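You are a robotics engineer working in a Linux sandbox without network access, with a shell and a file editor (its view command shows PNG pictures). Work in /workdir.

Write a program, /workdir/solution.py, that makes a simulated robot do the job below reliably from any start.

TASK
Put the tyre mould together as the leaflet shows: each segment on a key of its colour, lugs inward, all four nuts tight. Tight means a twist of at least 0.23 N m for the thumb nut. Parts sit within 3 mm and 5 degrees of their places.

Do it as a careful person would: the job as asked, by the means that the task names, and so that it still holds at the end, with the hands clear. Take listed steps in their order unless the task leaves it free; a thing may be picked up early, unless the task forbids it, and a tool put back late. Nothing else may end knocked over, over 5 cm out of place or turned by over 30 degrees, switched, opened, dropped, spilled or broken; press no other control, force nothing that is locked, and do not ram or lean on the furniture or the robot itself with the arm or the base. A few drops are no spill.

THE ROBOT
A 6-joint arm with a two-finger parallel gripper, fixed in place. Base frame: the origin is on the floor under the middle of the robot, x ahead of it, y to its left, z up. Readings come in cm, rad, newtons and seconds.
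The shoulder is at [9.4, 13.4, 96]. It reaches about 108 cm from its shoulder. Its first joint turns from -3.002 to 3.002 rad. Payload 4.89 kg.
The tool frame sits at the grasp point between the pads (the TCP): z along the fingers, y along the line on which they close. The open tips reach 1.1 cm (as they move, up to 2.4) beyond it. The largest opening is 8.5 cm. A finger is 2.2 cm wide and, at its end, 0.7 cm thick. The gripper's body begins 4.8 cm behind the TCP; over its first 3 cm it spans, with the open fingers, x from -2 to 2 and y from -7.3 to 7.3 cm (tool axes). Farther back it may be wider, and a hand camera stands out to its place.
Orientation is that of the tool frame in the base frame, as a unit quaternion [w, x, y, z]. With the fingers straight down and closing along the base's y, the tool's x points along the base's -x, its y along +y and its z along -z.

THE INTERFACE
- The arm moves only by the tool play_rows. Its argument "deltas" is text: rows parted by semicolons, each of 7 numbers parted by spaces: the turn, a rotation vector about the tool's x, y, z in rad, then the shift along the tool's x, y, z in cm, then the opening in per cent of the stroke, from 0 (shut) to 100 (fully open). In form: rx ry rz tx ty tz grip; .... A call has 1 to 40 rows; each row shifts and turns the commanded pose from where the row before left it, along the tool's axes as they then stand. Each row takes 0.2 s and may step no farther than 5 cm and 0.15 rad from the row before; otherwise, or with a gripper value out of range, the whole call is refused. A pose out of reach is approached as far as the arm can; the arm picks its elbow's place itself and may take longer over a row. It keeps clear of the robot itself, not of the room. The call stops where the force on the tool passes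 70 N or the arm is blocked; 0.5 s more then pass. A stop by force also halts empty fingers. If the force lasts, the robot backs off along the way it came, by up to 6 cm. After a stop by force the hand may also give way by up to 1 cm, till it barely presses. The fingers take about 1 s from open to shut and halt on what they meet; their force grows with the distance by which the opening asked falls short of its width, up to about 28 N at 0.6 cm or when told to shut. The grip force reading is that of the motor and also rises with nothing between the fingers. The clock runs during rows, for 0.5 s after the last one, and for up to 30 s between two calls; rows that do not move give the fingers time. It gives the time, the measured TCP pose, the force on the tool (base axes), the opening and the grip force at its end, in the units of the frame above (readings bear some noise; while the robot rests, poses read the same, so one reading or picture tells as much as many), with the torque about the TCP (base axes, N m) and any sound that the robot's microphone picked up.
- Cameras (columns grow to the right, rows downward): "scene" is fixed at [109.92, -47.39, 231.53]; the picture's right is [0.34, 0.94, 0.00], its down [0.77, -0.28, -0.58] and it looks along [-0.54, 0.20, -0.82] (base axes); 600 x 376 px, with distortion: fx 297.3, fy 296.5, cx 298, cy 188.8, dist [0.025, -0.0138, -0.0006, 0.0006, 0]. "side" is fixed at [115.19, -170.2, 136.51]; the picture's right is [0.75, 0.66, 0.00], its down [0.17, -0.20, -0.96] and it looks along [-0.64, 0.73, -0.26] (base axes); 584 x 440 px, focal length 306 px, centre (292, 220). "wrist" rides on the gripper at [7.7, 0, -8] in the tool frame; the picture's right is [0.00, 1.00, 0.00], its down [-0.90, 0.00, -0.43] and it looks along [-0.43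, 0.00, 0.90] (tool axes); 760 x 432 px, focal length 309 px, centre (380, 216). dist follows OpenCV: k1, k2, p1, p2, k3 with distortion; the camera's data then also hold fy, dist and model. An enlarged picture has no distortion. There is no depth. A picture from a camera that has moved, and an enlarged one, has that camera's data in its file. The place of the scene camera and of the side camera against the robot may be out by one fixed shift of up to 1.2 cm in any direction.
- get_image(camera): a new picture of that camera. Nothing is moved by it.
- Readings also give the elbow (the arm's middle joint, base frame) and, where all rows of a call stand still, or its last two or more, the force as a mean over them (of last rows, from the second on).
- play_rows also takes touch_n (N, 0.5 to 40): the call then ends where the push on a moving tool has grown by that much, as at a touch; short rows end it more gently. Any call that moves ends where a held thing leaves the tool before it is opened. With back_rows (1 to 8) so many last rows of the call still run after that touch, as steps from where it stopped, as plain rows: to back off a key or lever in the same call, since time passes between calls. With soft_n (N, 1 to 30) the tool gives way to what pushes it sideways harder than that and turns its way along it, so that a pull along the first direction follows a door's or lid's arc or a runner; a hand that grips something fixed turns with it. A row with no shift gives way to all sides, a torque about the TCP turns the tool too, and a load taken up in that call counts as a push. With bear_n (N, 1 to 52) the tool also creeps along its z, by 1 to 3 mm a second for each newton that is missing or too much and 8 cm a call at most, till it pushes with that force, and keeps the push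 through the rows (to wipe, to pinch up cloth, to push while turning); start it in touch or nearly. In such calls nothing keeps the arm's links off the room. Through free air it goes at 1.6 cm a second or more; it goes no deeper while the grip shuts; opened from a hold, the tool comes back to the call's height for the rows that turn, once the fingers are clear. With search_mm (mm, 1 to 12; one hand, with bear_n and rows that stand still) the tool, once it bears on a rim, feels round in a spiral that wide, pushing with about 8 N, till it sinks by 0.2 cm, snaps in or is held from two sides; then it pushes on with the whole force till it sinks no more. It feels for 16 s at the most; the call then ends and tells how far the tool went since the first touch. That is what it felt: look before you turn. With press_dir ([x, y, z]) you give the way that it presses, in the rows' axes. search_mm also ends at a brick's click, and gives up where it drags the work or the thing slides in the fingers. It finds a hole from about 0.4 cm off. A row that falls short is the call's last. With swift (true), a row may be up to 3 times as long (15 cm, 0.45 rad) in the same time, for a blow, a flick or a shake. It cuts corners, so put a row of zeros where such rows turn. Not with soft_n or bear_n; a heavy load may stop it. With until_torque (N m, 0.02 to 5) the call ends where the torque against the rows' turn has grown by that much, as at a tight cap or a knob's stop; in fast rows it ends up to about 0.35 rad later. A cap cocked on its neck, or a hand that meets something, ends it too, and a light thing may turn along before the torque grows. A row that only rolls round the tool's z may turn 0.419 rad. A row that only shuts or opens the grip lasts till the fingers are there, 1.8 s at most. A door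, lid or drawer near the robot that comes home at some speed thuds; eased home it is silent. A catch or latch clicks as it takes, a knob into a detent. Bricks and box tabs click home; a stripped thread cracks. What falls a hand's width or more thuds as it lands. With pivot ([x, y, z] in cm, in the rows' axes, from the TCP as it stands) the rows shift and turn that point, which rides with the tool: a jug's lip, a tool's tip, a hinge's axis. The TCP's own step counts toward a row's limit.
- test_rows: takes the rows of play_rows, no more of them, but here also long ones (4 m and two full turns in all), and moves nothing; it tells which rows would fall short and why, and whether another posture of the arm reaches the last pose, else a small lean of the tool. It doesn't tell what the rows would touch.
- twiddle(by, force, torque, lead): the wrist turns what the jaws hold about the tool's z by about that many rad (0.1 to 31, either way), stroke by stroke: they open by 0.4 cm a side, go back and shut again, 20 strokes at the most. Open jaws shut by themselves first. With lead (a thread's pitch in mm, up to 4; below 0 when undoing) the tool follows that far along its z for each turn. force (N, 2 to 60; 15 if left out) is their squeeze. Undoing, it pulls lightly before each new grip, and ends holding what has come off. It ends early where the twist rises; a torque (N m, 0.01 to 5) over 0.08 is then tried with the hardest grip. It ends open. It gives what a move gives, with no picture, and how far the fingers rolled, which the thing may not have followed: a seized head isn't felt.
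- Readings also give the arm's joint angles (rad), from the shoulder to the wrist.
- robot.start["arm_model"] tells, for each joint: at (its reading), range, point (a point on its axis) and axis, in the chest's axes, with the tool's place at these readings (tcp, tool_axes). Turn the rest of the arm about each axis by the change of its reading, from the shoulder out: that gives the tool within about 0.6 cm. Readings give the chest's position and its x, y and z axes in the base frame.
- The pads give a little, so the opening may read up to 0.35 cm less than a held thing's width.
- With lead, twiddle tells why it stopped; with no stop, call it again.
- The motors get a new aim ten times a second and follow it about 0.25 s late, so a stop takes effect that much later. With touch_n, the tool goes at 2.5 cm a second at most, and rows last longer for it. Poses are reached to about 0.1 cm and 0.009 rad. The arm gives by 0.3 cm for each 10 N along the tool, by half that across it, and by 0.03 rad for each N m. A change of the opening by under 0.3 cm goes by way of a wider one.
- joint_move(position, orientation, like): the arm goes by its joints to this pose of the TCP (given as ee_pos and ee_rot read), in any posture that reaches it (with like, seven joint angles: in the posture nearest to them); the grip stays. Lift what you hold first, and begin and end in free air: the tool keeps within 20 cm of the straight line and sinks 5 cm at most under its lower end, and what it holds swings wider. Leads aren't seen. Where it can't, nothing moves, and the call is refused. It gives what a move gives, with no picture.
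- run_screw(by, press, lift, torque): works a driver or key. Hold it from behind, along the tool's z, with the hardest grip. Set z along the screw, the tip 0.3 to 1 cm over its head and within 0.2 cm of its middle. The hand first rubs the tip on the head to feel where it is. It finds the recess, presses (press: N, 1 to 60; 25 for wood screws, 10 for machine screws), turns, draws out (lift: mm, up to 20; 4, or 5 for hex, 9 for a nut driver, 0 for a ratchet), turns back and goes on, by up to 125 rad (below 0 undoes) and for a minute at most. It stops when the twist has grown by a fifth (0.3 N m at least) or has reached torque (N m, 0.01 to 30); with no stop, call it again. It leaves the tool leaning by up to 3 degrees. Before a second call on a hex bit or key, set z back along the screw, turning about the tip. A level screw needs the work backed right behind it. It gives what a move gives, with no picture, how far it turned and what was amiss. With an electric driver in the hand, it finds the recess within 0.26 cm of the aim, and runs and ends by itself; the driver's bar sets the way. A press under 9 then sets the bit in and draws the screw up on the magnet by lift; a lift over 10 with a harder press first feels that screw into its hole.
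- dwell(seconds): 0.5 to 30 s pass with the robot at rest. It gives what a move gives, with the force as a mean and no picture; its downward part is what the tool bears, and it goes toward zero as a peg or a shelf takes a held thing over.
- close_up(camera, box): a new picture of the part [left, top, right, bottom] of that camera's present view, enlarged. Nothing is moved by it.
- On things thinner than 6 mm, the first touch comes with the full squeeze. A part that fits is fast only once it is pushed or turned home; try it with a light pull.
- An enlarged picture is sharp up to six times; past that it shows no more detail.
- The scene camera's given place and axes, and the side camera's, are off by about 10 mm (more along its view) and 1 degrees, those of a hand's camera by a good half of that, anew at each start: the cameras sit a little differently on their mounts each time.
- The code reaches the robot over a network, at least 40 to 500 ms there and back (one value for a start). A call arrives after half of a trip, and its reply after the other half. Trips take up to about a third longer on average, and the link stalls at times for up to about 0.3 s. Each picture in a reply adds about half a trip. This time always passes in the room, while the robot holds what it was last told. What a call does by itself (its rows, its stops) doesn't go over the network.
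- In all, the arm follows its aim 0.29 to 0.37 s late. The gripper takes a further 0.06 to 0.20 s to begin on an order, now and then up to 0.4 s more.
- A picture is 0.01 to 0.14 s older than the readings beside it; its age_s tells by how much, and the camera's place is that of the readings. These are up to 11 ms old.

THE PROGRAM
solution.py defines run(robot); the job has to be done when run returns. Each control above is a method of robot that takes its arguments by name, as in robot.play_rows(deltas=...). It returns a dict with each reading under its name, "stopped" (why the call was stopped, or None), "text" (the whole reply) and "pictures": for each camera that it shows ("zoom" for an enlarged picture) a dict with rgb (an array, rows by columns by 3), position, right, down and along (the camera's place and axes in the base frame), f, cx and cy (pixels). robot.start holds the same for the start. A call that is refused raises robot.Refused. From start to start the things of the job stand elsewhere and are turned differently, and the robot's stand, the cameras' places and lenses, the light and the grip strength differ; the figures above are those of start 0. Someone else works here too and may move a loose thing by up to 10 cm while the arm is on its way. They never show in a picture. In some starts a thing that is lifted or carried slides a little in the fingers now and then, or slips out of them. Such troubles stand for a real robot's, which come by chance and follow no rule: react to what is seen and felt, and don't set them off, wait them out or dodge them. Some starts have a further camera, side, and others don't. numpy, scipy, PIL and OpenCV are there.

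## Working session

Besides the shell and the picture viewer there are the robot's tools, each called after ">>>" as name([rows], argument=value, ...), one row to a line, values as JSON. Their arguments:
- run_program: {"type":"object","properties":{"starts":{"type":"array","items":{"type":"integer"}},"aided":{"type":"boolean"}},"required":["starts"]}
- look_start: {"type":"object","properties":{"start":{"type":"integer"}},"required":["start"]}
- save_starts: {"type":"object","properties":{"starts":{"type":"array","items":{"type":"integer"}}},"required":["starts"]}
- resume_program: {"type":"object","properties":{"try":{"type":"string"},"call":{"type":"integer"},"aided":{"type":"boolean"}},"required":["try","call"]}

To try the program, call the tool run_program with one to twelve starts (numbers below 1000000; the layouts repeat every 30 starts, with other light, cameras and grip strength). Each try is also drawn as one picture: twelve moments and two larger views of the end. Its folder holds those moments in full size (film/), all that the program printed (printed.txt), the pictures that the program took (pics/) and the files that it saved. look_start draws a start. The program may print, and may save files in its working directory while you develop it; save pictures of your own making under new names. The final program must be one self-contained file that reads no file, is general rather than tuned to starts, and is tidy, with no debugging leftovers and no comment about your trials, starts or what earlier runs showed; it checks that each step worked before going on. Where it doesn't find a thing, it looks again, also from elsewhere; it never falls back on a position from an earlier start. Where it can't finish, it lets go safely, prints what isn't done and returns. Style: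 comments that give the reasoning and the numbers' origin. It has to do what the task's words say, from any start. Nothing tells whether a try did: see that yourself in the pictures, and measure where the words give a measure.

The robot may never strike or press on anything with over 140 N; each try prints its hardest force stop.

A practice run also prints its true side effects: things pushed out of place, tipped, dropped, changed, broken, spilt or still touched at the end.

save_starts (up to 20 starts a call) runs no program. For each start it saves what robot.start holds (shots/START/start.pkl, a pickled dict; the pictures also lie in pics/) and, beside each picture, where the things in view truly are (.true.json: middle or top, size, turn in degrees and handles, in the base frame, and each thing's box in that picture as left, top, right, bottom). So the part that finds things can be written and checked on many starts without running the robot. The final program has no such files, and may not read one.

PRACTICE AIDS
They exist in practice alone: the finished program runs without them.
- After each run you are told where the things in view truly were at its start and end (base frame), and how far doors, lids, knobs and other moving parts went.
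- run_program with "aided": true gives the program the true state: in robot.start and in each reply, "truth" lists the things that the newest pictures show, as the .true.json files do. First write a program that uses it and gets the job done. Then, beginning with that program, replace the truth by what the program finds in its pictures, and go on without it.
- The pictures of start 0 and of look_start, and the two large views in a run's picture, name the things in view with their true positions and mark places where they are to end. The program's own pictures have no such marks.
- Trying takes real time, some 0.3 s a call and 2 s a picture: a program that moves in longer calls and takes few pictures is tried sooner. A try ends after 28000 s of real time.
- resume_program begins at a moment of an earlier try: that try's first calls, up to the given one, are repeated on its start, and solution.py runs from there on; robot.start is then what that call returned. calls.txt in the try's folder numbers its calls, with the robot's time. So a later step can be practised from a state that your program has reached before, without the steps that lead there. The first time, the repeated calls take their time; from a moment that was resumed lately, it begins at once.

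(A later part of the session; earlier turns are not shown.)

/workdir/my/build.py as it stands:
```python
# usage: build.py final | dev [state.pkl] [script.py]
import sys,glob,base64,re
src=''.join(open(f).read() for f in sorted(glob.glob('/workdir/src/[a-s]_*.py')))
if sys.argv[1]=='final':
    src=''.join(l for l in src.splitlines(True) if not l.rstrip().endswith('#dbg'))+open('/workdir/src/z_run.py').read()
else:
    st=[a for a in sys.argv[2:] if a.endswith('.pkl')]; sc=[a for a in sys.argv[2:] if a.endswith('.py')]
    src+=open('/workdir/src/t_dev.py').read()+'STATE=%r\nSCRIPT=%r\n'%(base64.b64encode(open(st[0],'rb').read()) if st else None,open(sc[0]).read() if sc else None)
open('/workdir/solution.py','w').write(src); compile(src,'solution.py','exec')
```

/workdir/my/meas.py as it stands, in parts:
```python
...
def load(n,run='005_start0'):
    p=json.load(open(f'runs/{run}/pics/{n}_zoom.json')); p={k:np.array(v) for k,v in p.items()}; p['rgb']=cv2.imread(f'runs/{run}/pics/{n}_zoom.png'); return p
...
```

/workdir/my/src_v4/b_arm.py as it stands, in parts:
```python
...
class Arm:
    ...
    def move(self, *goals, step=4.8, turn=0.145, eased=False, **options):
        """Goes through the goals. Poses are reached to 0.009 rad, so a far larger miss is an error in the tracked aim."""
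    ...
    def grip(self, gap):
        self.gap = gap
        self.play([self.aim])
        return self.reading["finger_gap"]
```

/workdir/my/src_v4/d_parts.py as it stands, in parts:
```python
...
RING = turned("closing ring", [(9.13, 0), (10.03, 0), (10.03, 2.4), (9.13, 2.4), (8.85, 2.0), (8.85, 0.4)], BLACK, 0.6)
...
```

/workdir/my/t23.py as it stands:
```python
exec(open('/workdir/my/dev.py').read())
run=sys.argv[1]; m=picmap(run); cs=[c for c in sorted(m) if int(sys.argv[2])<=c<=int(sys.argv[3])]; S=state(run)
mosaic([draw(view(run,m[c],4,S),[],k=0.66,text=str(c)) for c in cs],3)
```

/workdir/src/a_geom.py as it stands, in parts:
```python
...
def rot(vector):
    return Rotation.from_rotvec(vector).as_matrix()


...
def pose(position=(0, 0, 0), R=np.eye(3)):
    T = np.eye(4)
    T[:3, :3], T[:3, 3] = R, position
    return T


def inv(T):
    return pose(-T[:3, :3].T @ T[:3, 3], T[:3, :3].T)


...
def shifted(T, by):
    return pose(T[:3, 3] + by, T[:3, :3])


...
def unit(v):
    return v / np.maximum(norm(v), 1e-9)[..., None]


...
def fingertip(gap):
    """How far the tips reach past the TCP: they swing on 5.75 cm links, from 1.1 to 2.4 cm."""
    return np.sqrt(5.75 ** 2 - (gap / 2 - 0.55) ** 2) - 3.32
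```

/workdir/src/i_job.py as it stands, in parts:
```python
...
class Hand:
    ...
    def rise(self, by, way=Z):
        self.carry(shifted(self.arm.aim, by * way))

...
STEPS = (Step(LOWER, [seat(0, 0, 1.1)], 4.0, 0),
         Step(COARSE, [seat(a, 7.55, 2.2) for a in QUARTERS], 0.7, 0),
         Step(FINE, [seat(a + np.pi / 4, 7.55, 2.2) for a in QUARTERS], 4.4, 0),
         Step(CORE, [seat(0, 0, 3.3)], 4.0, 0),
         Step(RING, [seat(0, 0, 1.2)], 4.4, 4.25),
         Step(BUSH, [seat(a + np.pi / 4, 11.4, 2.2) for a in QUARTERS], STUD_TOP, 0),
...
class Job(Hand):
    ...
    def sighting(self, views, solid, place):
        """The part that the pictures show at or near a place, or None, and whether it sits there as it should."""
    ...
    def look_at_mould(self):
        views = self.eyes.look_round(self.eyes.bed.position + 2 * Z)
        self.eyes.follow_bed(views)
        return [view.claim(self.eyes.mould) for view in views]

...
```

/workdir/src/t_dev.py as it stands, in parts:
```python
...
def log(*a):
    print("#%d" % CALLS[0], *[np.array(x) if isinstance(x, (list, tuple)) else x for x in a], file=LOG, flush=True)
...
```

```bash
cd /workdir; ls runs | tail -7; python3 my/sum.py 021_start0 | head -70
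```

```text
020_start9
021_start0
021_start10
021_start12
021_start5
021_start7
021_start8
== 021_start0
? #101 found fine segment [68.88 12.61 77.09] tilt 12 score 0.41 
lower  #150 hold: moved [-0.03 0.1 0.63] turned [-0.29 -0.5 0.33] score 0.47 gap 4.64
fine s #266 TROUBLE the fine segment slipped out [64.24 25.65 90.11]
fine s #276 sighting: fine segment off [-0.05 -0.03 -0. ] turned [ 0.09 -0.27 0.12] score 0.14 judged 0.09
fine s #276 sighting: fine segment off [-0.29 0.13 -0.69] turned [ 1.19 -8.17 1.42] score 0.20 judged 0.12
fine s #276 sighting: fine segment off [-0.15 -0.01 -0.01] turned [-0.02 0.29 0.05] score 0.15 judged 0.09
fine s #276 sighting: fine segment off [-0.12 -0. -0.02] turned [-0.05 -0.07 0.43] score 0.13 judged 0.08
fine s #285 pick: cost 5.1 opening 4.4 [81.25 -6.26 76.83] lean 26 t 357.8
fine s #356 aside: fine segment [0. 0. 1.] cost 3.6
fine s #356 pick: cost 3.6 opening 8.2 [70.46 16.72 76.81] lean 47 t 462.4
fine s #368 TROUBLE the fine segment slipped out [71.17 16.29 86.58]
fine s #378 aside: fine segment [0. 0. 1.] cost 3.5
fine s #378 pick: cost 3.5 opening 8.2 [70.32 18.14 76.81] lean 46 t 487.3
fine s #395 feel: short 0.85 [-0.09 -0. -0.85] F [ 0.1 1.2 -1.5] touch
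closin #471 sighting: closing ring off [-0.08 -0.06 2.2 ] turned [ 5.29 -5.73 -2.86] score 0.44 judged 0.42
closin #479 feel: short 3.26 [-0.12 -0.09 -3.26] F [-0.5 -0.3 -0.9] touch
closin #490 sighting: closing ring off [ 0.01 -0.29 2.31] turned [13.44 -0.67 -2.97] score 0.68 judged 0.65
closin #498 feel: short 4.62 [-0.1 -0.06 -4.62] F [-0.8 0.2 1.8] touch
closin #509 sighting: closing ring off [-0.03 -0.28 2.31] turned [13.44 -1.59 1.57] score 0.72 judged 0.64
closin #517 feel: short 4.53 [-0.09 0.07 -4.53] F [-2.3 -1. 2.8] touch
closin #528 sighting: closing ring off [ 0.02 -0.27 2.23] turned [12.91 -0.14 2.12] score 0.68 judged 0.62
closin #536 feel: short 4.44 [-0.01 -0.02 -4.44] F [-0.5 -0.5 0. ] touch
closin #547 sighting: closing ring off [-0.02 -0.19 2.34] turned [11.02 -0.38 3.06] score 0.65 judged 0.63
closin #555 feel: short 4.35 [ 0.1 0.11 -4.35] F [-0.2 0.2 -0.1] touch
closin #566 sighting: closing ring off [-0.01 -0.19 2.31] turned [10.92 -0.95 0.2 ] score 0.67 judged 0.59
closin #574 feel: short 4.29 [-0.1 0.07 -4.29] F [ 0.5 -0.2 1.1] touch
closin #585 sighting: closing ring off [-0.02 -0.19 2.31] turned [11.38 -1.09 0.73] score 0.71 judged 0.64
closin #593 feel: short 4.30 [-0.14 -0.07 -4.3 ] F [-0.6 -0.2 2.6] touch
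closin #604 sighting: closing ring off [-0.02 -0.2 2.28] turned [11.19 -1.24 2.47] score 0.68 judged 0.64
closin #612 feel: short 4.30 [ 0.04 -0.1 -4.3 ] F [ 0.1 -1.6 1.3] touch
closin #623 sighting: closing ring off [-0.02 -0.2 2.28] turned [11.57 -0.78 -1.65] score 0.72 judged 0.61
closin #631 feel: short 4.28 [-0.03 -0.02 -4.28] F [ 0.1 -0.5 1.3] touch
closin #642 sighting: closing ring off [-0.02 -0.2 2.29] turned [11.47 -0.42 -4.79] score 0.66 judged 0.61
closin #650 feel: short 4.28 [ 0.02 -0.02 -4.28] F [-0.1 0.1 0.5] touch
closin #652 TROUBLE the closing ring is not in its place [52.74 31.94 92.78]
closin #662 sighting: closing ring off [-0.2 0.08 2.29] turned [ -3.92 -10.64 0.57] score 0.68 judged 0.64
closin #671 sighting: closing ring off [-0.19 0.06 2.29] turned [ -3.87 -10.6 0.06] score 0.69 judged 0.60
closin #679 feel: short 4.29 [ 0.04 -0.07 -4.29] F [0. 0. 1.2] touch
closin #690 sighting: closing ring off [-0.19 0.07 2.29] turned [ -3.88 -10.45 0.08] score 0.68 judged 0.60
closin #698 feel: short 4.27 [ 0.03 0.02 -4.27] F [-1. -0.5 3.2] touch
closin #709 sighting: closing ring off [-0.21 0.07 2.3 ] turned [ -4.02 -10.81 0.72] score 0.73 judged 0.64
closin #717 feel: short 4.28 [-0.02 0.1 -4.28] F [-1.3 -1.3 1.6] touch
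closin #728 sighting: closing ring off [-0.17 0.08 2.28] turned [ -3.65 -10.99 -3.45] score 0.70 judged 0.65
closin #736 feel: short 4.28 [ 0.03 0.12 -4.28] F [-0.4 -0.2 1.3] touch
closin #747 sighting: closing ring off [-0.18 0.07 2.27] turned [ -3.69 -10.83 -1.26] score 0.71 judged 0.63
closin #755 feel: short 4.27 [-0.03 0.13 -4.27] F [-1.9 0.1 3. ] touch
closin #766 sighting: closing ring off [-0.18 0.07 2.27] turned [ -3.75 -10.86 -1.22] score 0.70 judged 0.63
closin #774 feel: short 4.27 [-0.05 0.12 -4.27] F [-1.2 -0.7 2.3] touch
closin #785 sighting: closing ring off [-0.2 0.07 2.27] turned [ -3.83 -10.71 -0. ] score 0.69 judged 0.60
closin #793 feel: short 4.28 [ 0.13 0.07 -4.28] F [-1.5 0. 1.5] touch
closin #804 sighting: closing ring off [-0.2 0.06 2.28] turned [ -4.26 -10.57 1.38] score 0.72 judged 0.62
closin #812 feel: short 4.28 [ 0.04 -0.01 -4.28] F [-0.5 0.1 2.2] touch
closin #823 sighting: closing ring off [-0.18 0.07 2.27] turned [ -3.88 -10.5 1.51] score 0.68 judged 0.60
closin #831 feel: short 4.28 [ 0.05 0.01 -4.28] F [-1.1 1. 2.5] touch
closin #842 sighting: closing ring off [-0.18 0.07 2.27] turned [ -3.74 -10.86 -1.79] score 0.69 judged 0.64
closin #850 feel: short 4.26 [ 0.05 0.1 -4.26] F [-0.3 -0.9 2.5] touch
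closin #1308 TROUBLE no closing ring was found [73.86 29.84 95.88]
closin #1756 TROUBLE no closing ring was found [102.21 0.63 93.21]
looks 109 unfollowable 0
bead c hold 1: 0.65-0.65 | bead c inspect 1: 0.62-0.62 | bead c sight 1: 0.51-0.51 | closin hold 1: 0.68-0.68 | closin inspect 1: 0.58-0.58 | closin sight 29: 0.42-0.65 | coarse hold 4: 0.62-0.71 | coarse inspect 4: 0.61-0.63 | coarse sight 4: 0.53-0.57 | fine s hold 5: 0.64-0.67 | fine s inspect 7: 0.40-0.67 | fine s sight 12: 0.08-0.69 | lower  hold 1: 0.47-0.47 | lower  inspect 1: 0.49-0.49 | lower  sight 1: 0.60-0.60 | 
```

```bash
cd /workdir; cat > my/tw.py <<'E'
import re,sys,glob
for r in sorted(sum([glob.glob(f'/workdir/runs/{a}*') for a in sys.argv[1:]],[])):
    print('==',r.split('/')[-1]); on=False
    for l in open(r+'/log.txt'):
        if 'twiddle:' in l:
            on=True; n=l.split()[0]; d=eval(l[l.index('{'):l.rindex('}')+1])
            print(n,'t',d['t'],d['ee_pos'],'rolled %.1f'%d['fingers rolled'],'strokes',d['strokes'],(d['stopped'] or '')[:90],{k:v for k,v in d.items() if k not in('stopped','t','ee_pos','ee_rot','wrist_force','mean force','ft_torque','finger_gap','gripper_force','fingers rolled','strokes')} or '')
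        elif on and ('sighting' in l or 'TROUBLE' in l or ('feel' in l and 'touch' in l)): print('     ',re.sub(' +',' ',l.strip())[:130])
E
python3 my/tw.py 021_start5 021_start10
```

```text
== 021_start10
#644 t 1072.6 [45.95, 20.45, 84.47] rolled 18.5 strokes 7  
#645 t 1134.2 [45.98, 20.42, 84.17] rolled 15.7 strokes 6  
#646 t 1203.3 [45.97, 20.37, 84.13] rolled 7.9 strokes 8  
#647 t 1269.2 [45.95, 20.42, 84.03] rolled 16.4 strokes 6  
      #650 sighting: thumb nut off [-0.01 0.01 0.06] turned [-0.06 -0. 0. ] score 0.55 judged 0.54
      #650 TROUBLE a nut did not come tight [45.92 20.36 90.97]
      #660 sighting: thumb nut off [-0.01 0.01 0.1 ] turned [ 0.12 -0.2 0.01] score 0.60 judged 0.63
#677 t 1366.2 [45.95, 20.44, 84.43] rolled 11.0 strokes 7  
#678 t 1428.2 [45.97, 20.43, 84.39] rolled 7.4 strokes 8  
#679 t 1500.5 [45.97, 20.42, 84.32] rolled 9.9 strokes 9  
#680 t 1573.1 [45.97, 20.39, 84.34] rolled 9.0 strokes 9 the twist at the wrist rose to the torque asked for 
      #683 sighting: thumb nut off [ 0.02 -0.02 0.09] turned [ 0.1 -0.01 0. ] score 0.54 judged 0.46
#691 t 1650.2 [45.93, 43.18, 84.52] rolled 18.3 strokes 7  
#692 t 1711.6 [45.92, 43.18, 84.33] rolled 15.7 strokes 6  
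#693 t 1782.4 [45.94, 43.21, 84.2] rolled 9.5 strokes 8  
#694 t 1858.2 [45.95, 43.24, 84.17] rolled 9.5 strokes 10 the twist at the wrist rose to the torque asked for 
      #697 sighting: thumb nut off [-0.03 0.04 0.12] turned [-0.06 0.02 -0. ] score 0.60 judged 0.58
#705 t 1936.3 [57.34, 31.81, 84.56] rolled 18.3 strokes 7  
#706 t 1998.0 [57.37, 31.82, 84.24] rolled 15.7 strokes 6  
#707 t 2064.5 [57.44, 31.85, 84.11] rolled 12.6 strokes 7  
#708 t 2139.4 [57.36, 31.81, 84.0] rolled 11.0 strokes 8  
      #711 sighting: thumb nut off [-0.01 0.03 0.14] turned [0.01 0.08 0.01] score 0.59 judged 0.60
      #711 TROUBLE a nut did not come tight [57.43 31.71 91.05]
      #721 sighting: thumb nut off [0.02 0. 0.04] turned [-0.09 0.03 0. ] score 0.64 judged 0.63
#738 t 2237.2 [57.35, 31.77, 84.59] rolled 15.2 strokes 6  
#739 t 2312.3 [57.42, 31.87, 84.67] rolled 9.2 strokes 8  
#740 t 2372.9 [57.37, 31.87, 84.64] rolled 7.3 strokes 8  
#741 t 2442.4 [57.4, 31.85, 84.62] rolled 5.7 strokes 8 the twist at the wrist rose to the torque asked for 
      #744 sighting: thumb nut off [-0.02 -0.04 0.13] turned [-0.06 0.05 -0. ] score 0.62 judged 0.55
#752 t 2519.5 [34.56, 31.81, 84.48] rolled 18.3 strokes 7  
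#753 t 2580.8 [34.56, 31.81, 84.27] rolled 15.7 strokes 6  
#754 t 2643.9 [34.57, 31.82, 84.16] rolled 8.6 strokes 7 the twist at the wrist rose to the torque asked for 
      #757 sighting: thumb nut off [0.02 0.04 0.14] turned [0.08 0.02 0. ] score 0.61 judged 0.55
#765 t 2735.0 [46.03, 20.44, 83.97] rolled 12.6 strokes 9  
#766 t 2797.5 [45.99, 20.4, 83.92] rolled 7.8 strokes 8  
#767 t 2866.6 [45.96, 20.45, 83.7] rolled 10.0 strokes 9  
#768 t 2890.7 [45.99, 20.44, 83.71] rolled 1.1 strokes 3 the twist at the wrist rose to the torque asked for 
      #771 sighting: thumb nut off [ 0.02 -0.05 0.1 ] turned [0.04 0.03 0. ] score 0.63 judged 0.55
#779 t 2965.6 [46.01, 43.28, 84.08] rolled 5.2 strokes 8  
#780 t 3015.4 [45.96, 43.2, 84.03] rolled 5.4 strokes 7 the twist at the wrist rose to the torque asked for 
      #783 sighting: thumb nut off [ 0.01 -0.02 0.07] turned [ 0.1 0.03 -0. ] score 0.55 judged 0.46
#791 t 3108.5 [57.37, 31.8, 83.84] rolled 14.1 strokes 9  
#792 t 3179.0 [57.38, 31.83, 83.51] rolled 13.6 strokes 8  
#793 t 3239.9 [57.36, 31.82, 83.37] rolled 7.3 strokes 7  
#794 t 3314.8 [57.45, 31.78, 83.21] rolled 9.4 strokes 10  
      #797 sighting: thumb nut off [-0.04 0.01 0.11] turned [ 0.01 -0.02 -0.01] score 0.64 judged 0.60
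      #797 TROUBLE a nut did not come tight [57.51 31.74 90.41]
      #807 sighting: thumb nut off [-0. -0.02 0.07] turned [-0.15 0.06 -0.01] score 0.59 judged 0.60
#824 t 3390.3 [57.37, 31.79, 83.94] rolled 8.3 strokes 5 the twist at the wrist rose to the torque asked for 
      #827 sighting: thumb nut off [0.01 0.03 0.15] turned [ 0.06 0. -0. ] score 0.58 judged 0.56
#835 t 3417.8 [34.59, 31.82, 84.05] rolled 0.3 strokes 2 the twist at the wrist rose to the torque asked for 
      #838 sighting: thumb nut off [ 0.02 -0. 0.05] turned [ 0.04 -0.02 0. ] score 0.58 judged 0.48
== 021_start5
#599 t 1145.7 [49.46, 23.93, 84.3] rolled 18.3 strokes 7  
#600 t 1209.3 [49.5, 23.95, 84.1] rolled 15.7 strokes 6  
#601 t 1244.4 [49.46, 23.91, 84.1] rolled 4.0 strokes 4 the twist at the wrist rose to the torque asked for 
      #604 sighting: thumb nut off [ 0.13 -0.08 0.34] turned [-1.51 -1.47 0.09] score 0.65 judged 0.52
      #604 TROUBLE a nut did not come tight [49.5 23.91 91.17]
      #614 sighting: thumb nut off [0.02 0.01 0.05] turned [-0.04 0.07 0. ] score 0.65 judged 0.66
#631 t 1323.5 [49.49, 23.97, 84.68] rolled 3.0 strokes 5 the twist at the wrist rose to the torque asked for 
      #634 sighting: thumb nut off [-0.02 -0.02 0.17] turned [-0.16 0.01 0.01] score 0.60 judged 0.56
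#642 t 1403.5 [49.47, 46.76, 84.44] rolled 18.3 strokes 7  
#643 t 1466.3 [49.5, 46.77, 84.19] rolled 15.7 strokes 6  
#644 t 1524.7 [49.48, 46.75, 84.12] rolled 6.1 strokes 7 the twist at the wrist rose to the torque asked for 
      #647 sighting: thumb nut off [0.01 0.02 0.06] turned [-0.05 -0.01 0. ] score 0.61 judged 0.54
#655 t 1604.7 [60.89, 35.31, 84.38] rolled 18.2 strokes 7  
#656 t 1667.5 [60.89, 35.35, 84.16] rolled 15.7 strokes 6  
#657 t 1742.8 [60.9, 35.35, 84.01] rolled 9.4 strokes 9  
#658 t 1779.3 [60.94, 35.35, 83.96] rolled 3.1 strokes 5 the twist at the wrist rose to the torque asked for 
      #661 sighting: thumb nut off [-0.05 0.04 0.09] turned [-0.09 -0.06 0. ] score 0.60 judged 0.57
#669 t 1859.7 [38.05, 35.32, 84.35] rolled 18.3 strokes 7  
#670 t 1922.4 [38.1, 35.37, 84.15] rolled 15.7 strokes 6  
#671 t 1965.7 [38.09, 35.38, 84.15] rolled 3.8 strokes 5 the twist at the wrist rose to the torque asked for 
      #674 sighting: thumb nut off [0.01 0.03 0.08] turned [-0.11 0.01 -0.01] score 0.52 judged 0.47
#682 t 2059.9 [49.49, 23.97, 83.99] rolled 13.0 strokes 9  
#683 t 2072.8 [49.47, 23.97, 83.99] rolled 0.0 strokes 2 the twist at the wrist rose to the torque asked for 
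      #686 sighting: thumb nut off [-0.01 0. 0.1 ] turned [-0.13 0. -0.01] score 0.58 judged 0.56
#694 t 2100.9 [49.5, 46.76, 84.0] rolled 0.0 strokes 2 the twist at the wrist rose to the torque asked for 
      #697 sighting: thumb nut off [-0.02 0.04 0.08] turned [-0.05 -0.06 0. ] score 0.60 judged 0.57
#705 t 2171.7 [60.9, 35.4, 83.9] rolled 4.3 strokes 7 the twist at the wrist rose to the torque asked for 
      #708 sighting: thumb nut off [-0.01 -0.04 0.16] turned [-0.07 0.04 0.01] score 0.64 judged 0.55
#716 t 2200.0 [38.14, 35.35, 84.02] rolled 0.1 strokes 2 the twist at the wrist rose to the torque asked for 
      #719 sighting: thumb nut off [0.1 0.07 0.25] turned [ 0.21 -1.22 -0.13] score 0.58 judged 0.49
```

```bash
cd /workdir; sed -n '/^#44[0-9]/,/^#500/p' runs/021_start0/log.txt | cut -c1-170 | head -24; python3 my/t23.py 021_start0 455 491; ls runs/021_start0 | head -20 | tr '\n' ' '; grep -h "sighting: closing" runs/01[4-9]*/log.txt runs/020*/log.txt runs/021_start{5,7,8,10,12}/log.txt | sed 's/  */ /g' | cut -c1-120; python3 -c "
import json,glob
d=json.load(open(glob.glob('/workdir/shots/0/pics/*scene*.true.json')[0])); d=d if isinstance(d,list) else list(d.values())[0]; print([x for x in d if 'nut' in str(x)][:1])"
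```

```text
#442     sighting: bead core off [-0.01 -0.02 -0.04] turned [ 0.05 -0.1  -0.  ] score 0.72 judged 0.51
#442 closing ring
#442   pick: cost 1.1 opening 2.7 [88.35 18.61 76.19] lean 0 t 592.7
#445     inspect: moved [-0.07  0.12 -0.02] tilt 0.2 score 0.72 judged 0.58
#450     feel: short 0.11 [-0.04  0.01 -0.11] F [0.6 0.4 0.3] 
#451     grip: gap 1.23 for 1.20 F [ 0.9 -1.1  0.7] in hand [ 0.05 -9.43  1.62]
#455     hold: moved [-0.02  0.12  0.29] turned [-1.26 -0.25  1.99] score 0.68 gap 1.28
#460     feel: short -0.01 [-0.04  0.03  0.01] F [-0.2 -0.1 -4.4] 
#471     bed: moved [-0.01 -0.01 -0.02] -0.0 deg score 0.31 for 0.31
#471     sighting: closing ring off [-0.08 -0.06  2.2 ] turned [ 5.29 -5.73 -2.86] score 0.44 judged 0.42
#479     feel: short 3.26 [-0.12 -0.09 -3.26] F [-0.5 -0.3 -0.9] touch
#490     bed: moved [ 0.02 -0.   -0.01] -0.0 deg score 0.32 for 0.32
#490     sighting: closing ring off [ 0.01 -0.29  2.31] turned [13.44 -0.67 -2.97] score 0.68 judged 0.65
#498     feel: short 4.62 [-0.1  -0.06 -4.62] F [-0.8  0.2  1.8] touch
#509     bed: moved [ 0.   -0.01 -0.01] 0.0 deg score 0.32 for 0.32
#509     sighting: closing ring off [-0.03 -0.28  2.31] turned [13.44 -1.59  1.57] score 0.72 judged 0.64
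#517     feel: short 4.53 [-0.09  0.07 -4.53] F [-2.3 -1.   2.8] touch
#528     bed: moved [ 0.02  0.01 -0.01] -0.0 deg score 0.31 for 0.31
#528     sighting: closing ring off [ 0.02 -0.27  2.23] turned [12.91 -0.14  2.12] score 0.68 judged 0.62
#536     feel: short 4.44 [-0.01 -0.02 -4.44] F [-0.5 -0.5  0. ] touch
#547     bed: moved [ 0.   -0.02 -0.01] 0.0 deg score 0.30 for 0.30
#547     sighting: closing ring off [-0.02 -0.19  2.34] turned [11.02 -0.38  3.06] score 0.65 judged 0.63
#555     feel: short 4.35 [ 0.1   0.11 -4.35] F [-0.2  0.2 -0.1] touch
#566     bed: moved [ 0.   -0.01 -0.01] 0.0 deg score 0.31 for 0.31
calls.txt film film.png log.txt pics printed.txt solution.py state1308.pkl state137.pkl state158.pkl state1756.pkl state181.pkl state206.pkl state231.pkl state254.pkl state266.pkl state285.pkl state309.pkl state332.pkl state356.pkl #434 sighting: closing ring off [ 0.15 -0.03 0.1 ] turned [ 0.01 0.23 -0. ] score 0.80 judged 0.11
#441 sighting: closing ring off [ 0.14 -0.08 0.11] turned [0.24 0.47 0. ] score 0.80 judged 0.08
#398 sighting: closing ring off [-0.12 0. 2.22] turned [-0.17 -7.6 -0.01] score 0.45 judged 0.34
#413 sighting: closing ring off [0.09 0.04 0.08] turned [-0.56 -0.53 -0. ] score 0.71 judged 0.10
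#420 sighting: closing ring off [ 0. -0.1 0.08] turned [ 0.31 0.69 -0. ] score 0.76 judged 0.10
#401 sighting: closing ring off [0.05 0.09 0.11] turned [-0.33 -0.52 -0. ] score 0.81 judged 0.10
#408 sighting: closing ring off [ 0.07 -0.08 0.11] turned [-0.47 0.52 -0. ] score 0.78 judged 0.09
#521 sighting: closing ring off [0.1 0.05 0.09] turned [-0.55 0.05 0. ] score 0.78 judged 0.55
#375 sighting: closing ring off [0.11 0.02 0.07] turned [-0.38 0.39 0. ] score 0.80 judged 0.66
#425 sighting: closing ring off [-0.12 0.05 0.1 ] turned [-0.11 -0.63 -0. ] score 0.81 judged 0.67
#475 sighting: closing ring off [-0.01 0.06 0.04] turned [-0.29 0.04 -0. ] score 0.80 judged 0.64
#530 sighting: closing ring off [0.04 0.03 0.05] turned [-0.13 -0.41 -0. ] score 0.78 judged 0.64
#513 sighting: closing ring off [-0.14 0.05 0.08] turned [-0.47 -0.25 0. ] score 0.79 judged 0.67
#445 sighting: closing ring off [ 0.1 -0.01 0.12] turned [ 0.01 1.03 -0. ] score 0.78 judged 0.62
#428 sighting: closing ring off [ 0.04 -0.9 1. ] turned [-3.59 -1.82 0. ] score 0.26 judged 0.07
#430 sighting: closing ring off [0.03 0.02 0.05] turned [0.23 0.05 0. ] score 0.79 judged 0.65
#439 sighting: closing ring off [ 0.06 -0.09 0.07] turned [-0.07 -0.34 -0. ] score 0.77 judged 0.58
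#405 sighting: closing ring off [0.04 0.11 0.13] turned [-1.11 -0.27 -0. ] score 0.74 judged 0.52
#447 sighting: closing ring off [0.05 0.02 0.1 ] turned [-0.12 -0.41 -0. ] score 0.77 judged 0.64
#398 sighting: closing ring off [0.1 0.03 0.06] turned [-0.77 0.3 -0. ] score 0.78 judged 0.65
#412 sighting: closing ring off [-0.08 -0.05 0.11] turned [ 0.15 -0.22 -0. ] score 0.79 judged 0.64
#393 sighting: closing ring off [-0.03 -0. 0.08] turned [-0.04 0.39 -0. ] score 0.80 judged 0.59
#432 sighting: closing ring off [ 0.06 -0.01 0.05] turned [-0.41 -0.26 -0. ] score 0.81 judged 0.60
#488 sighting: closing ring off [ 0.05 -0.05 0.04] turned [-0.3 0.05 0. ] score 0.76 judged 0.65Traceback (most recent call last):
  File "<string>", line 3, in <module>
    d=json.load(open(glob.glob('/workdir/shots/0/pics/*scene*.true.json')[0])); d=d if isinstance(d,list) else list(d.values())[0]; print([x for x in d if 'nut' in str(x)][:1])
                                                                                                                                                      ^
TypeError: 'float' object is not iterable
```

View /workdir/my/a.png

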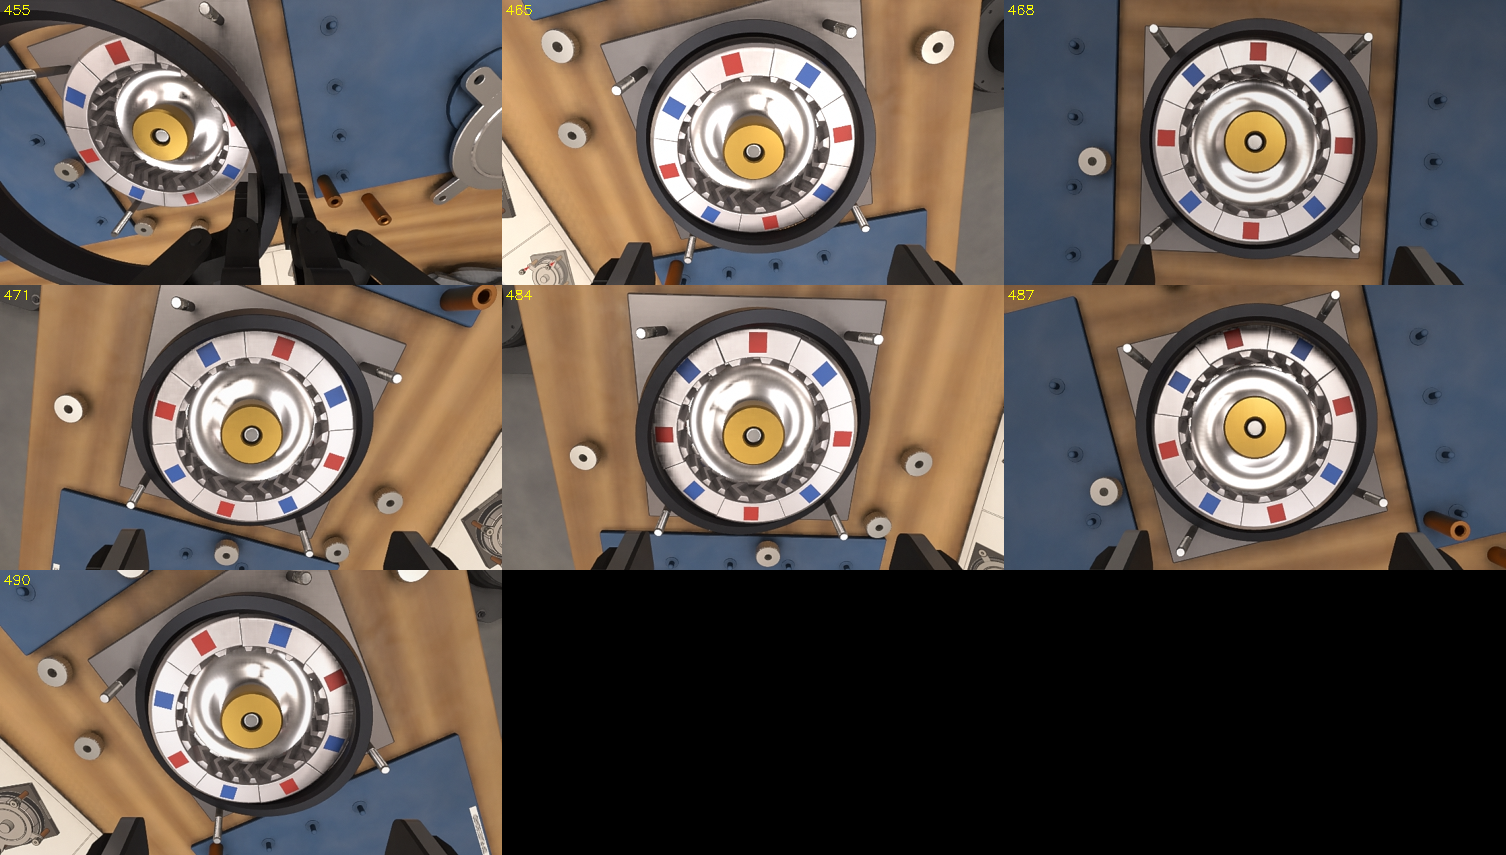

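```bash
cd /workdir; cat > my/s_rel.tpl <<'E'
arm = job.arm; arm.reading = robot.r.start; arm.aim = arm.pose; arm.gap = 0; bed = job.eyes.bed.T
r = robot.dwell(seconds=1.5); print({k: v for k, v in r.items() if k in ("mean force", "wrist_force", "ft_torque", "finger_gap", "gripper_force")})
T = arm.pose; local = inv(bed) @ T; print("tool in bed", local[:3, 3], "tip", local[2, 3] - fingertip(1.25), "z", local[:3, 2])
out = unit((T[:3, 3] - bed[:3, 3]) * (1, 1, 0))
if PRE:
    goal = pose(T[:3, 3], rot(np.radians(PRE) * np.cross(Z, out)) @ T[:3, :3]); tip = fingertip(1.25)
    goal = shifted(goal, tip * (T[:3, 2] - goal[:3, 2])); arm.move(goal, turn=0.02); print("F", arm.reading["wrist_force"])
print(arm.grip(WIDE)); job.rise(7)
E
mk(){ (echo "PRE, WIDE = $1, $2"; cat my/s_rel.tpl) > my/s_rel.py; python3 my/build.py dev runs/021_start0/state442.pkl my/s_rel.py; }; declare -f mk > my/mk.sh; mk 0 1.98; sed -n '458,463p' runs/021_start0/calls.txt
```

```text
458 618.7 s play_rows
459 619.6 s play_rows
460 620.6 s play_rows
461 621.7 s play_rows
462 622.7 s play_rows
463 622.8 s test_rows
```

>>> resume_program(try="021_start0", call=460)

```text
start 0: the program ran to its end; ended at 625 s after 3 calls; force stops 0; side effects: none; picture: runs/022_start0/film.png
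truly, at the start (base frame, cm): keyed bed middle [60.1, 38.9, 78.4], turned -45.0 degrees; lower sidewall plate middle [88.4, 18.7, 75.9], turned -45.0 degrees; bead core middle [49.9, 63.1, 75.9], turned 132.0 degrees; closing ring middle [88.4, 18.7, 76.0], turned -45.0 degrees; upper sidewall plate middle [41.0, 74.9, 76.6], turned 42.0 degrees; coarse tread segment middle [18.2, 70.1, 76.2], turned 3.0 degrees; fine tread segment middle [68.8, 12.5, 77.0], turned 74.0 degrees; coarse tread segment middle [41.2, 51.0, 77.0], turned -27.0 degrees; fine tread segment middle [82.6, 4.9, 77.0], turned -45.0 degrees; coarse tread segment middle [21.6, 50.7, 76.7], turned -174.0 degrees; fine tread segment middle [81.6, -6.0, 76.7], turned 139.0 degrees; coarse tread segment middle [29.8, 43.4, 76.8], turned -136.0 degrees; fine tread segment middle [96.2, 6.3, 76.2], turned -123.0 degrees; distance bush middle [58.5, 59.0, 77.0], turned -98.0 degrees; distance bush middle [58.1, 67.2, 76.2], turned 114.0 degrees; distance bush middle [28.5, 64.7, 77.0], turned -7.0 degrees
truly, at the end (base frame, cm): keyed bed middle [60.1, 38.9, 78.4], turned -45.0 degrees; lower sidewall plate middle [60.1, 38.9, 76.9], turned -30.0 degrees; bead core middle [60.1, 38.9, 79.1], turned 81.0 degrees; closing ring middle [60.3, 38.8, 79.1], turned -27.0 degrees; upper sidewall plate middle [41.0, 74.9, 76.6], turned 42.0 degrees; coarse tread segment middle [65.2, 44.0, 78.0], turned -46.0 degrees; fine tread segment middle [52.9, 38.9, 78.0], turned 91.0 degrees; coarse tread segment middle [55.1, 44.0, 78.0], turned 45.0 degrees; fine tread segment middle [67.2, 38.9, 78.0], turned -90.0 degrees; coarse tread segment middle [55.1, 33.8, 78.0], turned 135.0 degrees; fine tread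 segment middle [60.1, 31.7, 78.0], turned -180.0 degrees; coarse tread segment middle [65.2, 33.8, 78.0], turned -134.0 degrees; fine tread segment middle [60.1, 46.0, 78.0], turned 0.0 degrees; distance bush middle [58.5, 59.0, 77.0], turned -98.0 degrees; distance bush middle [58.1, 67.2, 76.2], turned 114.0 degrees; thumb nut middle [78.5, 40.9, 75.0], turned -146.0 degrees
{'wrist_force': [-0.7, 0.7, -4.2], 'mean force': [-0.3, -0.01, -3.83], 'ft_torque': [0.31, 0.25, -0.08], 'finger_gap': 1.29, 'gripper_force': 27.2}
tool in bed [-2.15 -9.07  6.96] tip 4.530111081870059 z [ 0.01  0.02 -1.  ]
2.02
real 5 cpu 2 robot 625 MB 339
```

```bash
cd /workdir; cat > my/s_rel.tpl <<'E'
arm = job.arm; arm.reading = robot.r.start; arm.aim = arm.pose; arm.gap = 0; bed = job.eyes.bed.T
T = arm.pose; out = unit((T[:3, 3] - bed[:3, 3]) * (1, 1, 0))
def ring():
    t = robot.get_image(camera="scene").get("truth")
    if t:
        g = lambda n: np.array([x for x in t if n in x["name"]][0]["middle"]); d = g("closing ring") - g("keyed bed")
        print("RING out %.2f side %.2f underside %.2f" % (d @ out, d @ np.cross(Z, out), g("closing ring")[2] - 77.0))
ring()
goal = pose(T[:3, 3], rot(np.radians(PRE) * np.cross(Z, out)) @ T[:3, :3]); tip = fingertip(1.25)
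goal = shifted(goal, tip * (T[:3, 2] - goal[:3, 2]) + OUT * out); arm.move(goal, turn=0.02)
r = robot.dwell(seconds=1.0); print(r["mean force"], r["ft_torque"]); ring()
arm.grip(WIDE); ring(); job.rise(7); ring()
E
cat > my/mk.sh <<'E'
(echo "PRE, WIDE, OUT = $1, $2, $3"; cat my/s_rel.tpl) > my/s_rel.py; python3 my/build.py dev runs/021_start0/state442.pkl my/s_rel.py
E
sh my/mk.sh -1.5 1.98 0; python3 -c "
import json,glob
d=json.load(open(glob.glob('/workdir/shots/0/pics/*scene*.true.json')[0])); print(str(d)[:500]); print([x for x in d['things'] if 'nut' in str(x)][:1])"
```

```text
{'time_s': 0.0, 'things': [{'name': 'keyed bed', 'centre': [60.1, 38.9, 78.4], 'size': [22.0, 22.0, 8.8], 'yaw': -45.0, 'tilt': 0, 'foot_top_z': [74.0, 82.8], 'box': [385, 213, 433, 261]}, {'name': 'lower sidewall plate', 'centre': [88.4, 18.7, 75.9], 'size': [12.9, 12.9, 2.2], 'yaw': -45.0, 'tilt': 0, 'foot_top_z': [74.8, 77.0], 'box': [392, 282, 419, 309]}, {'name': 'bead core', 'centre': [49.9, 63.1, 75.9], 'size': [5.4, 5.4, 2.2], 'yaw': 132.0, 'tilt': 0, 'foot_top_z': [74.8, 77.0], 'box': [
[]
```

>>> resume_program(try="021_start0", call=460, aided=true)

```text
start 0: the program ran to its end; ended at 621 s after 1 calls; force stops 0; side effects: tm ring is still touched; picture: runs/023_start0/film.png
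truly, at the start (base frame, cm): keyed bed middle [60.1, 38.9, 78.4], turned -45.0 degrees; lower sidewall plate middle [88.4, 18.7, 75.9], turned -45.0 degrees; bead core middle [49.9, 63.1, 75.9], turned 132.0 degrees; closing ring middle [88.4, 18.7, 76.0], turned -45.0 degrees; upper sidewall plate middle [41.0, 74.9, 76.6], turned 42.0 degrees; coarse tread segment middle [18.2, 70.1, 76.2], turned 3.0 degrees; fine tread segment middle [68.8, 12.5, 77.0], turned 74.0 degrees; coarse tread segment middle [41.2, 51.0, 77.0], turned -27.0 degrees; fine tread segment middle [82.6, 4.9, 77.0], turned -45.0 degrees; coarse tread segment middle [21.6, 50.7, 76.7], turned -174.0 degrees; fine tread segment middle [81.6, -6.0, 76.7], turned 139.0 degrees; coarse tread segment middle [29.8, 43.4, 76.8], turned -136.0 degrees; fine tread segment middle [96.2, 6.3, 76.2], turned -123.0 degrees; distance bush middle [58.5, 59.0, 77.0], turned -98.0 degrees; distance bush middle [58.1, 67.2, 76.2], turned 114.0 degrees; distance bush middle [28.5, 64.7, 77.0], turned -7.0 degrees
truly, at the end (base frame, cm): keyed bed middle [60.1, 38.9, 78.4], turned -45.0 degrees; lower sidewall plate middle [60.1, 38.9, 76.9], turned -30.0 degrees; bead core middle [60.1, 38.9, 79.1], turned 81.0 degrees; closing ring middle [60.2, 38.8, 80.9], turned -27.0 degrees; upper sidewall plate middle [41.0, 74.9, 76.6], turned 42.0 degrees; coarse tread segment middle [65.2, 43.9, 78.0], turned -45.0 degrees; fine tread segment middle [52.7, 38.9, 78.0], turned 90.0 degrees; coarse tread segment middle [55.0, 44.0, 78.0], turned 45.0 degrees; fine tread segment middle [67.3, 38.9, 78.0], turned -90.0 degrees; coarse tread segment middle [55.0, 33.8, 78.0], turned 135.0 degrees; fine tread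 segment middle [60.1, 31.7, 78.0], turned 180.0 degrees; coarse tread segment middle [65.2, 33.7, 78.0], turned -135.0 degrees; fine tread segment middle [60.1, 46.0, 78.0], turned 0.0 degrees; distance bush middle [58.5, 59.0, 77.0], turned -98.0 degrees; distance bush middle [58.1, 67.2, 76.2], turned 114.0 degrees; thumb nut middle [78.5, 40.9, 75.0], turned -146.0 degrees
Traceback (most recent call last):
  File "solution.py", line 1820, in run
    exec(SCRIPT, dict(globals(), job=job, robot=robot)) if SCRIPT else (job.work(), job.finish())
    ~~~~^^^^^^^^^^^^^^^^^^^^^^^^^^^^^^^^^^^^^^^^^^^^^^^
  File "<string>", line 9, in <module>
  File "<string>", line 7, in ring
  File "<string>", line 7, in <lambda>
KeyError: 'middle'

real 1 cpu 3 robot 621 MB 339
```

```bash
cd /workdir; python3 - <<'E'
s=open('my/s_rel.tpl').read()
s=s.replace('["middle"]','["centre"]').replace('- 77.0))','- 77.0), [x["tilt"] for x in t if "closing" in x["name"]])')
s+='''ring_, sits = job.sighting(job.look_at_mould(), RING, STEPS[4].places[0]) if LOOK else (None, None)
if ring_: print("normal: out %.2f side %.2f" % (ring_.T[:3, 2] @ out, ring_.T[:3, 2] @ np.cross(Z, out)))
'''
open('my/s_rel.tpl','w').write(s)
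E
sed -i 's/PRE, WIDE, OUT = $1, $2, $3/PRE, WIDE, OUT, LOOK = $1, $2, $3, ${4:-0}/' my/mk.sh; sh my/mk.sh 0 1.98 0 1
```

```text
(no output)
```

>>> resume_program(try="021_start0", call=460, aided=true)

```text
start 0: the program ran to its end; ended at 632 s after 17 calls; force stops 0; side effects: none; picture: runs/024_start0/film.png
truly, at the start (base frame, cm): keyed bed middle [60.1, 38.9, 78.4], turned -45.0 degrees; lower sidewall plate middle [88.4, 18.7, 75.9], turned -45.0 degrees; bead core middle [49.9, 63.1, 75.9], turned 132.0 degrees; closing ring middle [88.4, 18.7, 76.0], turned -45.0 degrees; upper sidewall plate middle [41.0, 74.9, 76.6], turned 42.0 degrees; coarse tread segment middle [18.2, 70.1, 76.2], turned 3.0 degrees; fine tread segment middle [68.8, 12.5, 77.0], turned 74.0 degrees; coarse tread segment middle [41.2, 51.0, 77.0], turned -27.0 degrees; fine tread segment middle [82.6, 4.9, 77.0], turned -45.0 degrees; coarse tread segment middle [21.6, 50.7, 76.7], turned -174.0 degrees; fine tread segment middle [81.6, -6.0, 76.7], turned 139.0 degrees; coarse tread segment middle [29.8, 43.4, 76.8], turned -136.0 degrees; fine tread segment middle [96.2, 6.3, 76.2], turned -123.0 degrees; distance bush middle [58.5, 59.0, 77.0], turned -98.0 degrees; distance bush middle [58.1, 67.2, 76.2], turned 114.0 degrees; distance bush middle [28.5, 64.7, 77.0], turned -7.0 degrees
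truly, at the end (base frame, cm): keyed bed middle [60.1, 38.9, 78.4], turned -45.0 degrees; lower sidewall plate middle [60.1, 38.9, 76.9], turned -30.0 degrees; bead core middle [60.1, 38.9, 79.1], turned 81.0 degrees; closing ring middle [60.3, 38.8, 79.1], turned -27.0 degrees; upper sidewall plate middle [41.0, 74.9, 76.6], turned 42.0 degrees; coarse tread segment middle [65.2, 44.0, 78.0], turned -46.0 degrees; fine tread segment middle [52.9, 38.9, 78.0], turned 91.0 degrees; coarse tread segment middle [55.0, 44.0, 78.0], turned 45.0 degrees; fine tread segment middle [67.2, 38.9, 78.0], turned -90.0 degrees; coarse tread segment middle [55.1, 33.8, 78.0], turned 135.0 degrees; fine tread segment middle [60.1, 31.7, 78.0], turned -179.0 degrees; coarse tread segment middle [65.2, 33.8, 78.0], turned -134.0 degrees; fine tread segment middle [60.1, 46.0, 78.0], turned 0.0 degrees; distance bush middle [58.5, 59.0, 77.0], turned -98.0 degrees; distance bush middle [58.1, 67.2, 76.2], turned 114.0 degrees; thumb nut middle [78.5, 40.9, 75.0], turned -146.0 degrees
RING out -0.14 side -0.03 underside 4.00 [1]
[-0.54, 0.23, -3.94] [0.29, 0.22, -0.06]
RING out -0.14 side -0.03 underside 3.90 [1]
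RING out -0.19 side -0.12 underside 2.10 [11]
RING out -0.19 side -0.12 underside 2.10 [11]
normal: out -0.15 side -0.12
real 15 cpu 5 robot 632 MB 339
```

```bash
cd /workdir; sh my/mk.sh 0 4.0 0
```

```text
(no output)
```

>>> resume_program(try="021_start0", call=460, aided=true)

```text
start 0: the program ran to its end; ended at 626 s after 8 calls; force stops 0; side effects: none; picture: runs/025_start0/film.png
truly, at the start (base frame, cm): keyed bed middle [60.1, 38.9, 78.4], turned -45.0 degrees; lower sidewall plate middle [88.4, 18.7, 75.9], turned -45.0 degrees; bead core middle [49.9, 63.1, 75.9], turned 132.0 degrees; closing ring middle [88.4, 18.7, 76.0], turned -45.0 degrees; upper sidewall plate middle [41.0, 74.9, 76.6], turned 42.0 degrees; coarse tread segment middle [18.2, 70.1, 76.2], turned 3.0 degrees; fine tread segment middle [68.8, 12.5, 77.0], turned 74.0 degrees; coarse tread segment middle [41.2, 51.0, 77.0], turned -27.0 degrees; fine tread segment middle [82.6, 4.9, 77.0], turned -45.0 degrees; coarse tread segment middle [21.6, 50.7, 76.7], turned -174.0 degrees; fine tread segment middle [81.6, -6.0, 76.7], turned 139.0 degrees; coarse tread segment middle [29.8, 43.4, 76.8], turned -136.0 degrees; fine tread segment middle [96.2, 6.3, 76.2], turned -123.0 degrees; distance bush middle [58.5, 59.0, 77.0], turned -98.0 degrees; distance bush middle [58.1, 67.2, 76.2], turned 114.0 degrees; distance bush middle [28.5, 64.7, 77.0], turned -7.0 degrees
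truly, at the end (base frame, cm): keyed bed middle [60.1, 38.9, 78.4], turned -45.0 degrees; lower sidewall plate middle [60.1, 38.9, 76.9], turned -30.0 degrees; bead core middle [60.1, 38.9, 79.1], turned 81.0 degrees; closing ring middle [60.3, 38.8, 79.1], turned -27.0 degrees; upper sidewall plate middle [41.0, 74.9, 76.6], turned 42.0 degrees; coarse tread segment middle [65.2, 44.0, 78.0], turned -46.0 degrees; fine tread segment middle [52.9, 38.9, 78.0], turned 91.0 degrees; coarse tread segment middle [55.0, 44.0, 78.0], turned 45.0 degrees; fine tread segment middle [67.2, 38.9, 78.0], turned -90.0 degrees; coarse tread segment middle [55.1, 33.8, 78.0], turned 135.0 degrees; fine tread segment middle [60.1, 31.7, 78.0], turned -179.0 degrees; coarse tread segment middle [65.2, 33.8, 78.0], turned -134.0 degrees; fine tread segment middle [60.1, 46.0, 78.0], turned 0.0 degrees; distance bush middle [58.5, 59.0, 77.0], turned -98.0 degrees; distance bush middle [58.1, 67.2, 76.2], turned 114.0 degrees; thumb nut middle [78.5, 40.9, 75.0], turned -146.0 degrees
RING out -0.14 side -0.03 underside 4.00 [1]
[-0.54, 0.23, -3.94] [0.29, 0.22, -0.06]
RING out -0.14 side -0.03 underside 3.90 [1]
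RING out -0.19 side -0.12 underside 2.10 [11]
RING out -0.19 side -0.12 underside 2.10 [11]
real 7 cpu 3 robot 626 MB 339
```

```bash
cd /workdir; sh my/mk.sh 2 1.98 0
```

```text
(no output)
```

>>> resume_program(try="021_start0", call=460, aided=true)

```text
start 0: the program ran to its end; ended at 626 s after 8 calls; force stops 0; side effects: none; picture: runs/026_start0/film.png
truly, at the start (base frame, cm): keyed bed middle [60.1, 38.9, 78.4], turned -45.0 degrees; lower sidewall plate middle [88.4, 18.7, 75.9], turned -45.0 degrees; bead core middle [49.9, 63.1, 75.9], turned 132.0 degrees; closing ring middle [88.4, 18.7, 76.0], turned -45.0 degrees; upper sidewall plate middle [41.0, 74.9, 76.6], turned 42.0 degrees; coarse tread segment middle [18.2, 70.1, 76.2], turned 3.0 degrees; fine tread segment middle [68.8, 12.5, 77.0], turned 74.0 degrees; coarse tread segment middle [41.2, 51.0, 77.0], turned -27.0 degrees; fine tread segment middle [82.6, 4.9, 77.0], turned -45.0 degrees; coarse tread segment middle [21.6, 50.7, 76.7], turned -174.0 degrees; fine tread segment middle [81.6, -6.0, 76.7], turned 139.0 degrees; coarse tread segment middle [29.8, 43.4, 76.8], turned -136.0 degrees; fine tread segment middle [96.2, 6.3, 76.2], turned -123.0 degrees; distance bush middle [58.5, 59.0, 77.0], turned -98.0 degrees; distance bush middle [58.1, 67.2, 76.2], turned 114.0 degrees; distance bush middle [28.5, 64.7, 77.0], turned -7.0 degrees
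truly, at the end (base frame, cm): keyed bed middle [60.1, 38.9, 78.4], turned -45.0 degrees; lower sidewall plate middle [60.1, 38.9, 76.9], turned -30.0 degrees; bead core middle [60.1, 38.9, 79.1], turned 81.0 degrees; closing ring middle [60.2, 38.8, 79.1], turned -26.0 degrees; upper sidewall plate middle [41.0, 74.9, 76.6], turned 42.0 degrees; coarse tread segment middle [65.2, 44.0, 78.0], turned -45.0 degrees; fine tread segment middle [53.0, 38.9, 78.0], turned 90.0 degrees; coarse tread segment middle [55.0, 44.0, 78.0], turned 45.0 degrees; fine tread segment middle [67.2, 38.9, 78.0], turned -90.0 degrees; coarse tread segment middle [55.0, 33.8, 78.0], turned 135.0 degrees; fine tread segment middle [60.1, 31.7, 78.0], turned -180.0 degrees; coarse tread segment middle [65.1, 33.8, 78.0], turned -135.0 degrees; fine tread segment middle [60.1, 46.1, 78.0], turned 1.0 degrees; distance bush middle [58.5, 59.0, 77.0], turned -98.0 degrees; distance bush middle [58.1, 67.2, 76.2], turned 114.0 degrees; thumb nut middle [78.5, 40.9, 75.0], turned -146.0 degrees
RING out -0.14 side -0.03 underside 4.00 [1]
[-0.19, -0.13, -4.51] [0.37, 0.23, 0.03]
RING out -0.14 side -0.03 underside 4.40 [2]
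RING out -0.14 side -0.03 underside 2.10 [11]
RING out -0.14 side -0.03 underside 2.10 [11]
real 5 cpu 3 robot 626 MB 339
```

```bash
cd /workdir; sh my/mk.sh 5 1.98 0.3
```

```text
(no output)
```

>>> resume_program(try="021_start0", call=460, aided=true)

```text
start 0: the program ran to its end; ended at 626 s after 8 calls; force stops 0; side effects: none; picture: runs/027_start0/film.png
truly, at the start (base frame, cm): keyed bed middle [60.1, 38.9, 78.4], turned -45.0 degrees; lower sidewall plate middle [88.4, 18.7, 75.9], turned -45.0 degrees; bead core middle [49.9, 63.1, 75.9], turned 132.0 degrees; closing ring middle [88.4, 18.7, 76.0], turned -45.0 degrees; upper sidewall plate middle [41.0, 74.9, 76.6], turned 42.0 degrees; coarse tread segment middle [18.2, 70.1, 76.2], turned 3.0 degrees; fine tread segment middle [68.8, 12.5, 77.0], turned 74.0 degrees; coarse tread segment middle [41.2, 51.0, 77.0], turned -27.0 degrees; fine tread segment middle [82.6, 4.9, 77.0], turned -45.0 degrees; coarse tread segment middle [21.6, 50.7, 76.7], turned -174.0 degrees; fine tread segment middle [81.6, -6.0, 76.7], turned 139.0 degrees; coarse tread segment middle [29.8, 43.4, 76.8], turned -136.0 degrees; fine tread segment middle [96.2, 6.3, 76.2], turned -123.0 degrees; distance bush middle [58.5, 59.0, 77.0], turned -98.0 degrees; distance bush middle [58.1, 67.2, 76.2], turned 114.0 degrees; distance bush middle [28.5, 64.7, 77.0], turned -7.0 degrees
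truly, at the end (base frame, cm): keyed bed middle [60.1, 38.9, 78.4], turned -45.0 degrees; lower sidewall plate middle [60.1, 38.9, 76.9], turned -30.0 degrees; bead core middle [60.1, 38.9, 79.1], turned 81.0 degrees; closing ring middle [60.2, 38.8, 77.0], turned -26.0 degrees; upper sidewall plate middle [41.0, 74.9, 76.6], turned 42.0 degrees; coarse tread segment middle [65.2, 44.0, 78.0], turned -45.0 degrees; fine tread segment middle [52.9, 38.9, 78.0], turned 89.0 degrees; coarse tread segment middle [55.0, 43.9, 78.0], turned 45.0 degrees; fine tread segment middle [67.3, 38.9, 78.0], turned -90.0 degrees; coarse tread segment middle [55.0, 33.8, 78.0], turned 135.0 degrees; fine tread segment middle [60.1, 31.7, 78.0], turned 180.0 degrees; coarse tread segment middle [65.2, 33.8, 78.0], turned -135.0 degrees; fine tread segment middle [60.1, 46.1, 78.0], turned 1.0 degrees; distance bush middle [58.5, 59.0, 77.0], turned -98.0 degrees; distance bush middle [58.1, 67.2, 76.2], turned 114.0 degrees; thumb nut middle [78.5, 40.9, 75.0], turned -146.0 degrees
RING out -0.14 side -0.03 underside 4.00 [1]
[0.13, 0.04, -4.1] [0.38, 0.22, -0.03]
RING out 0.27 side 0.07 underside 4.80 [4]
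RING out -0.14 side -0.03 underside 0.00 [0]
RING out -0.14 side -0.03 underside 0.00 [0]
real 6 cpu 3 robot 626 MB 339
```

```bash
cd /workdir; sh my/mk.sh 2 1.98 0.3
```

```text
(no output)
```

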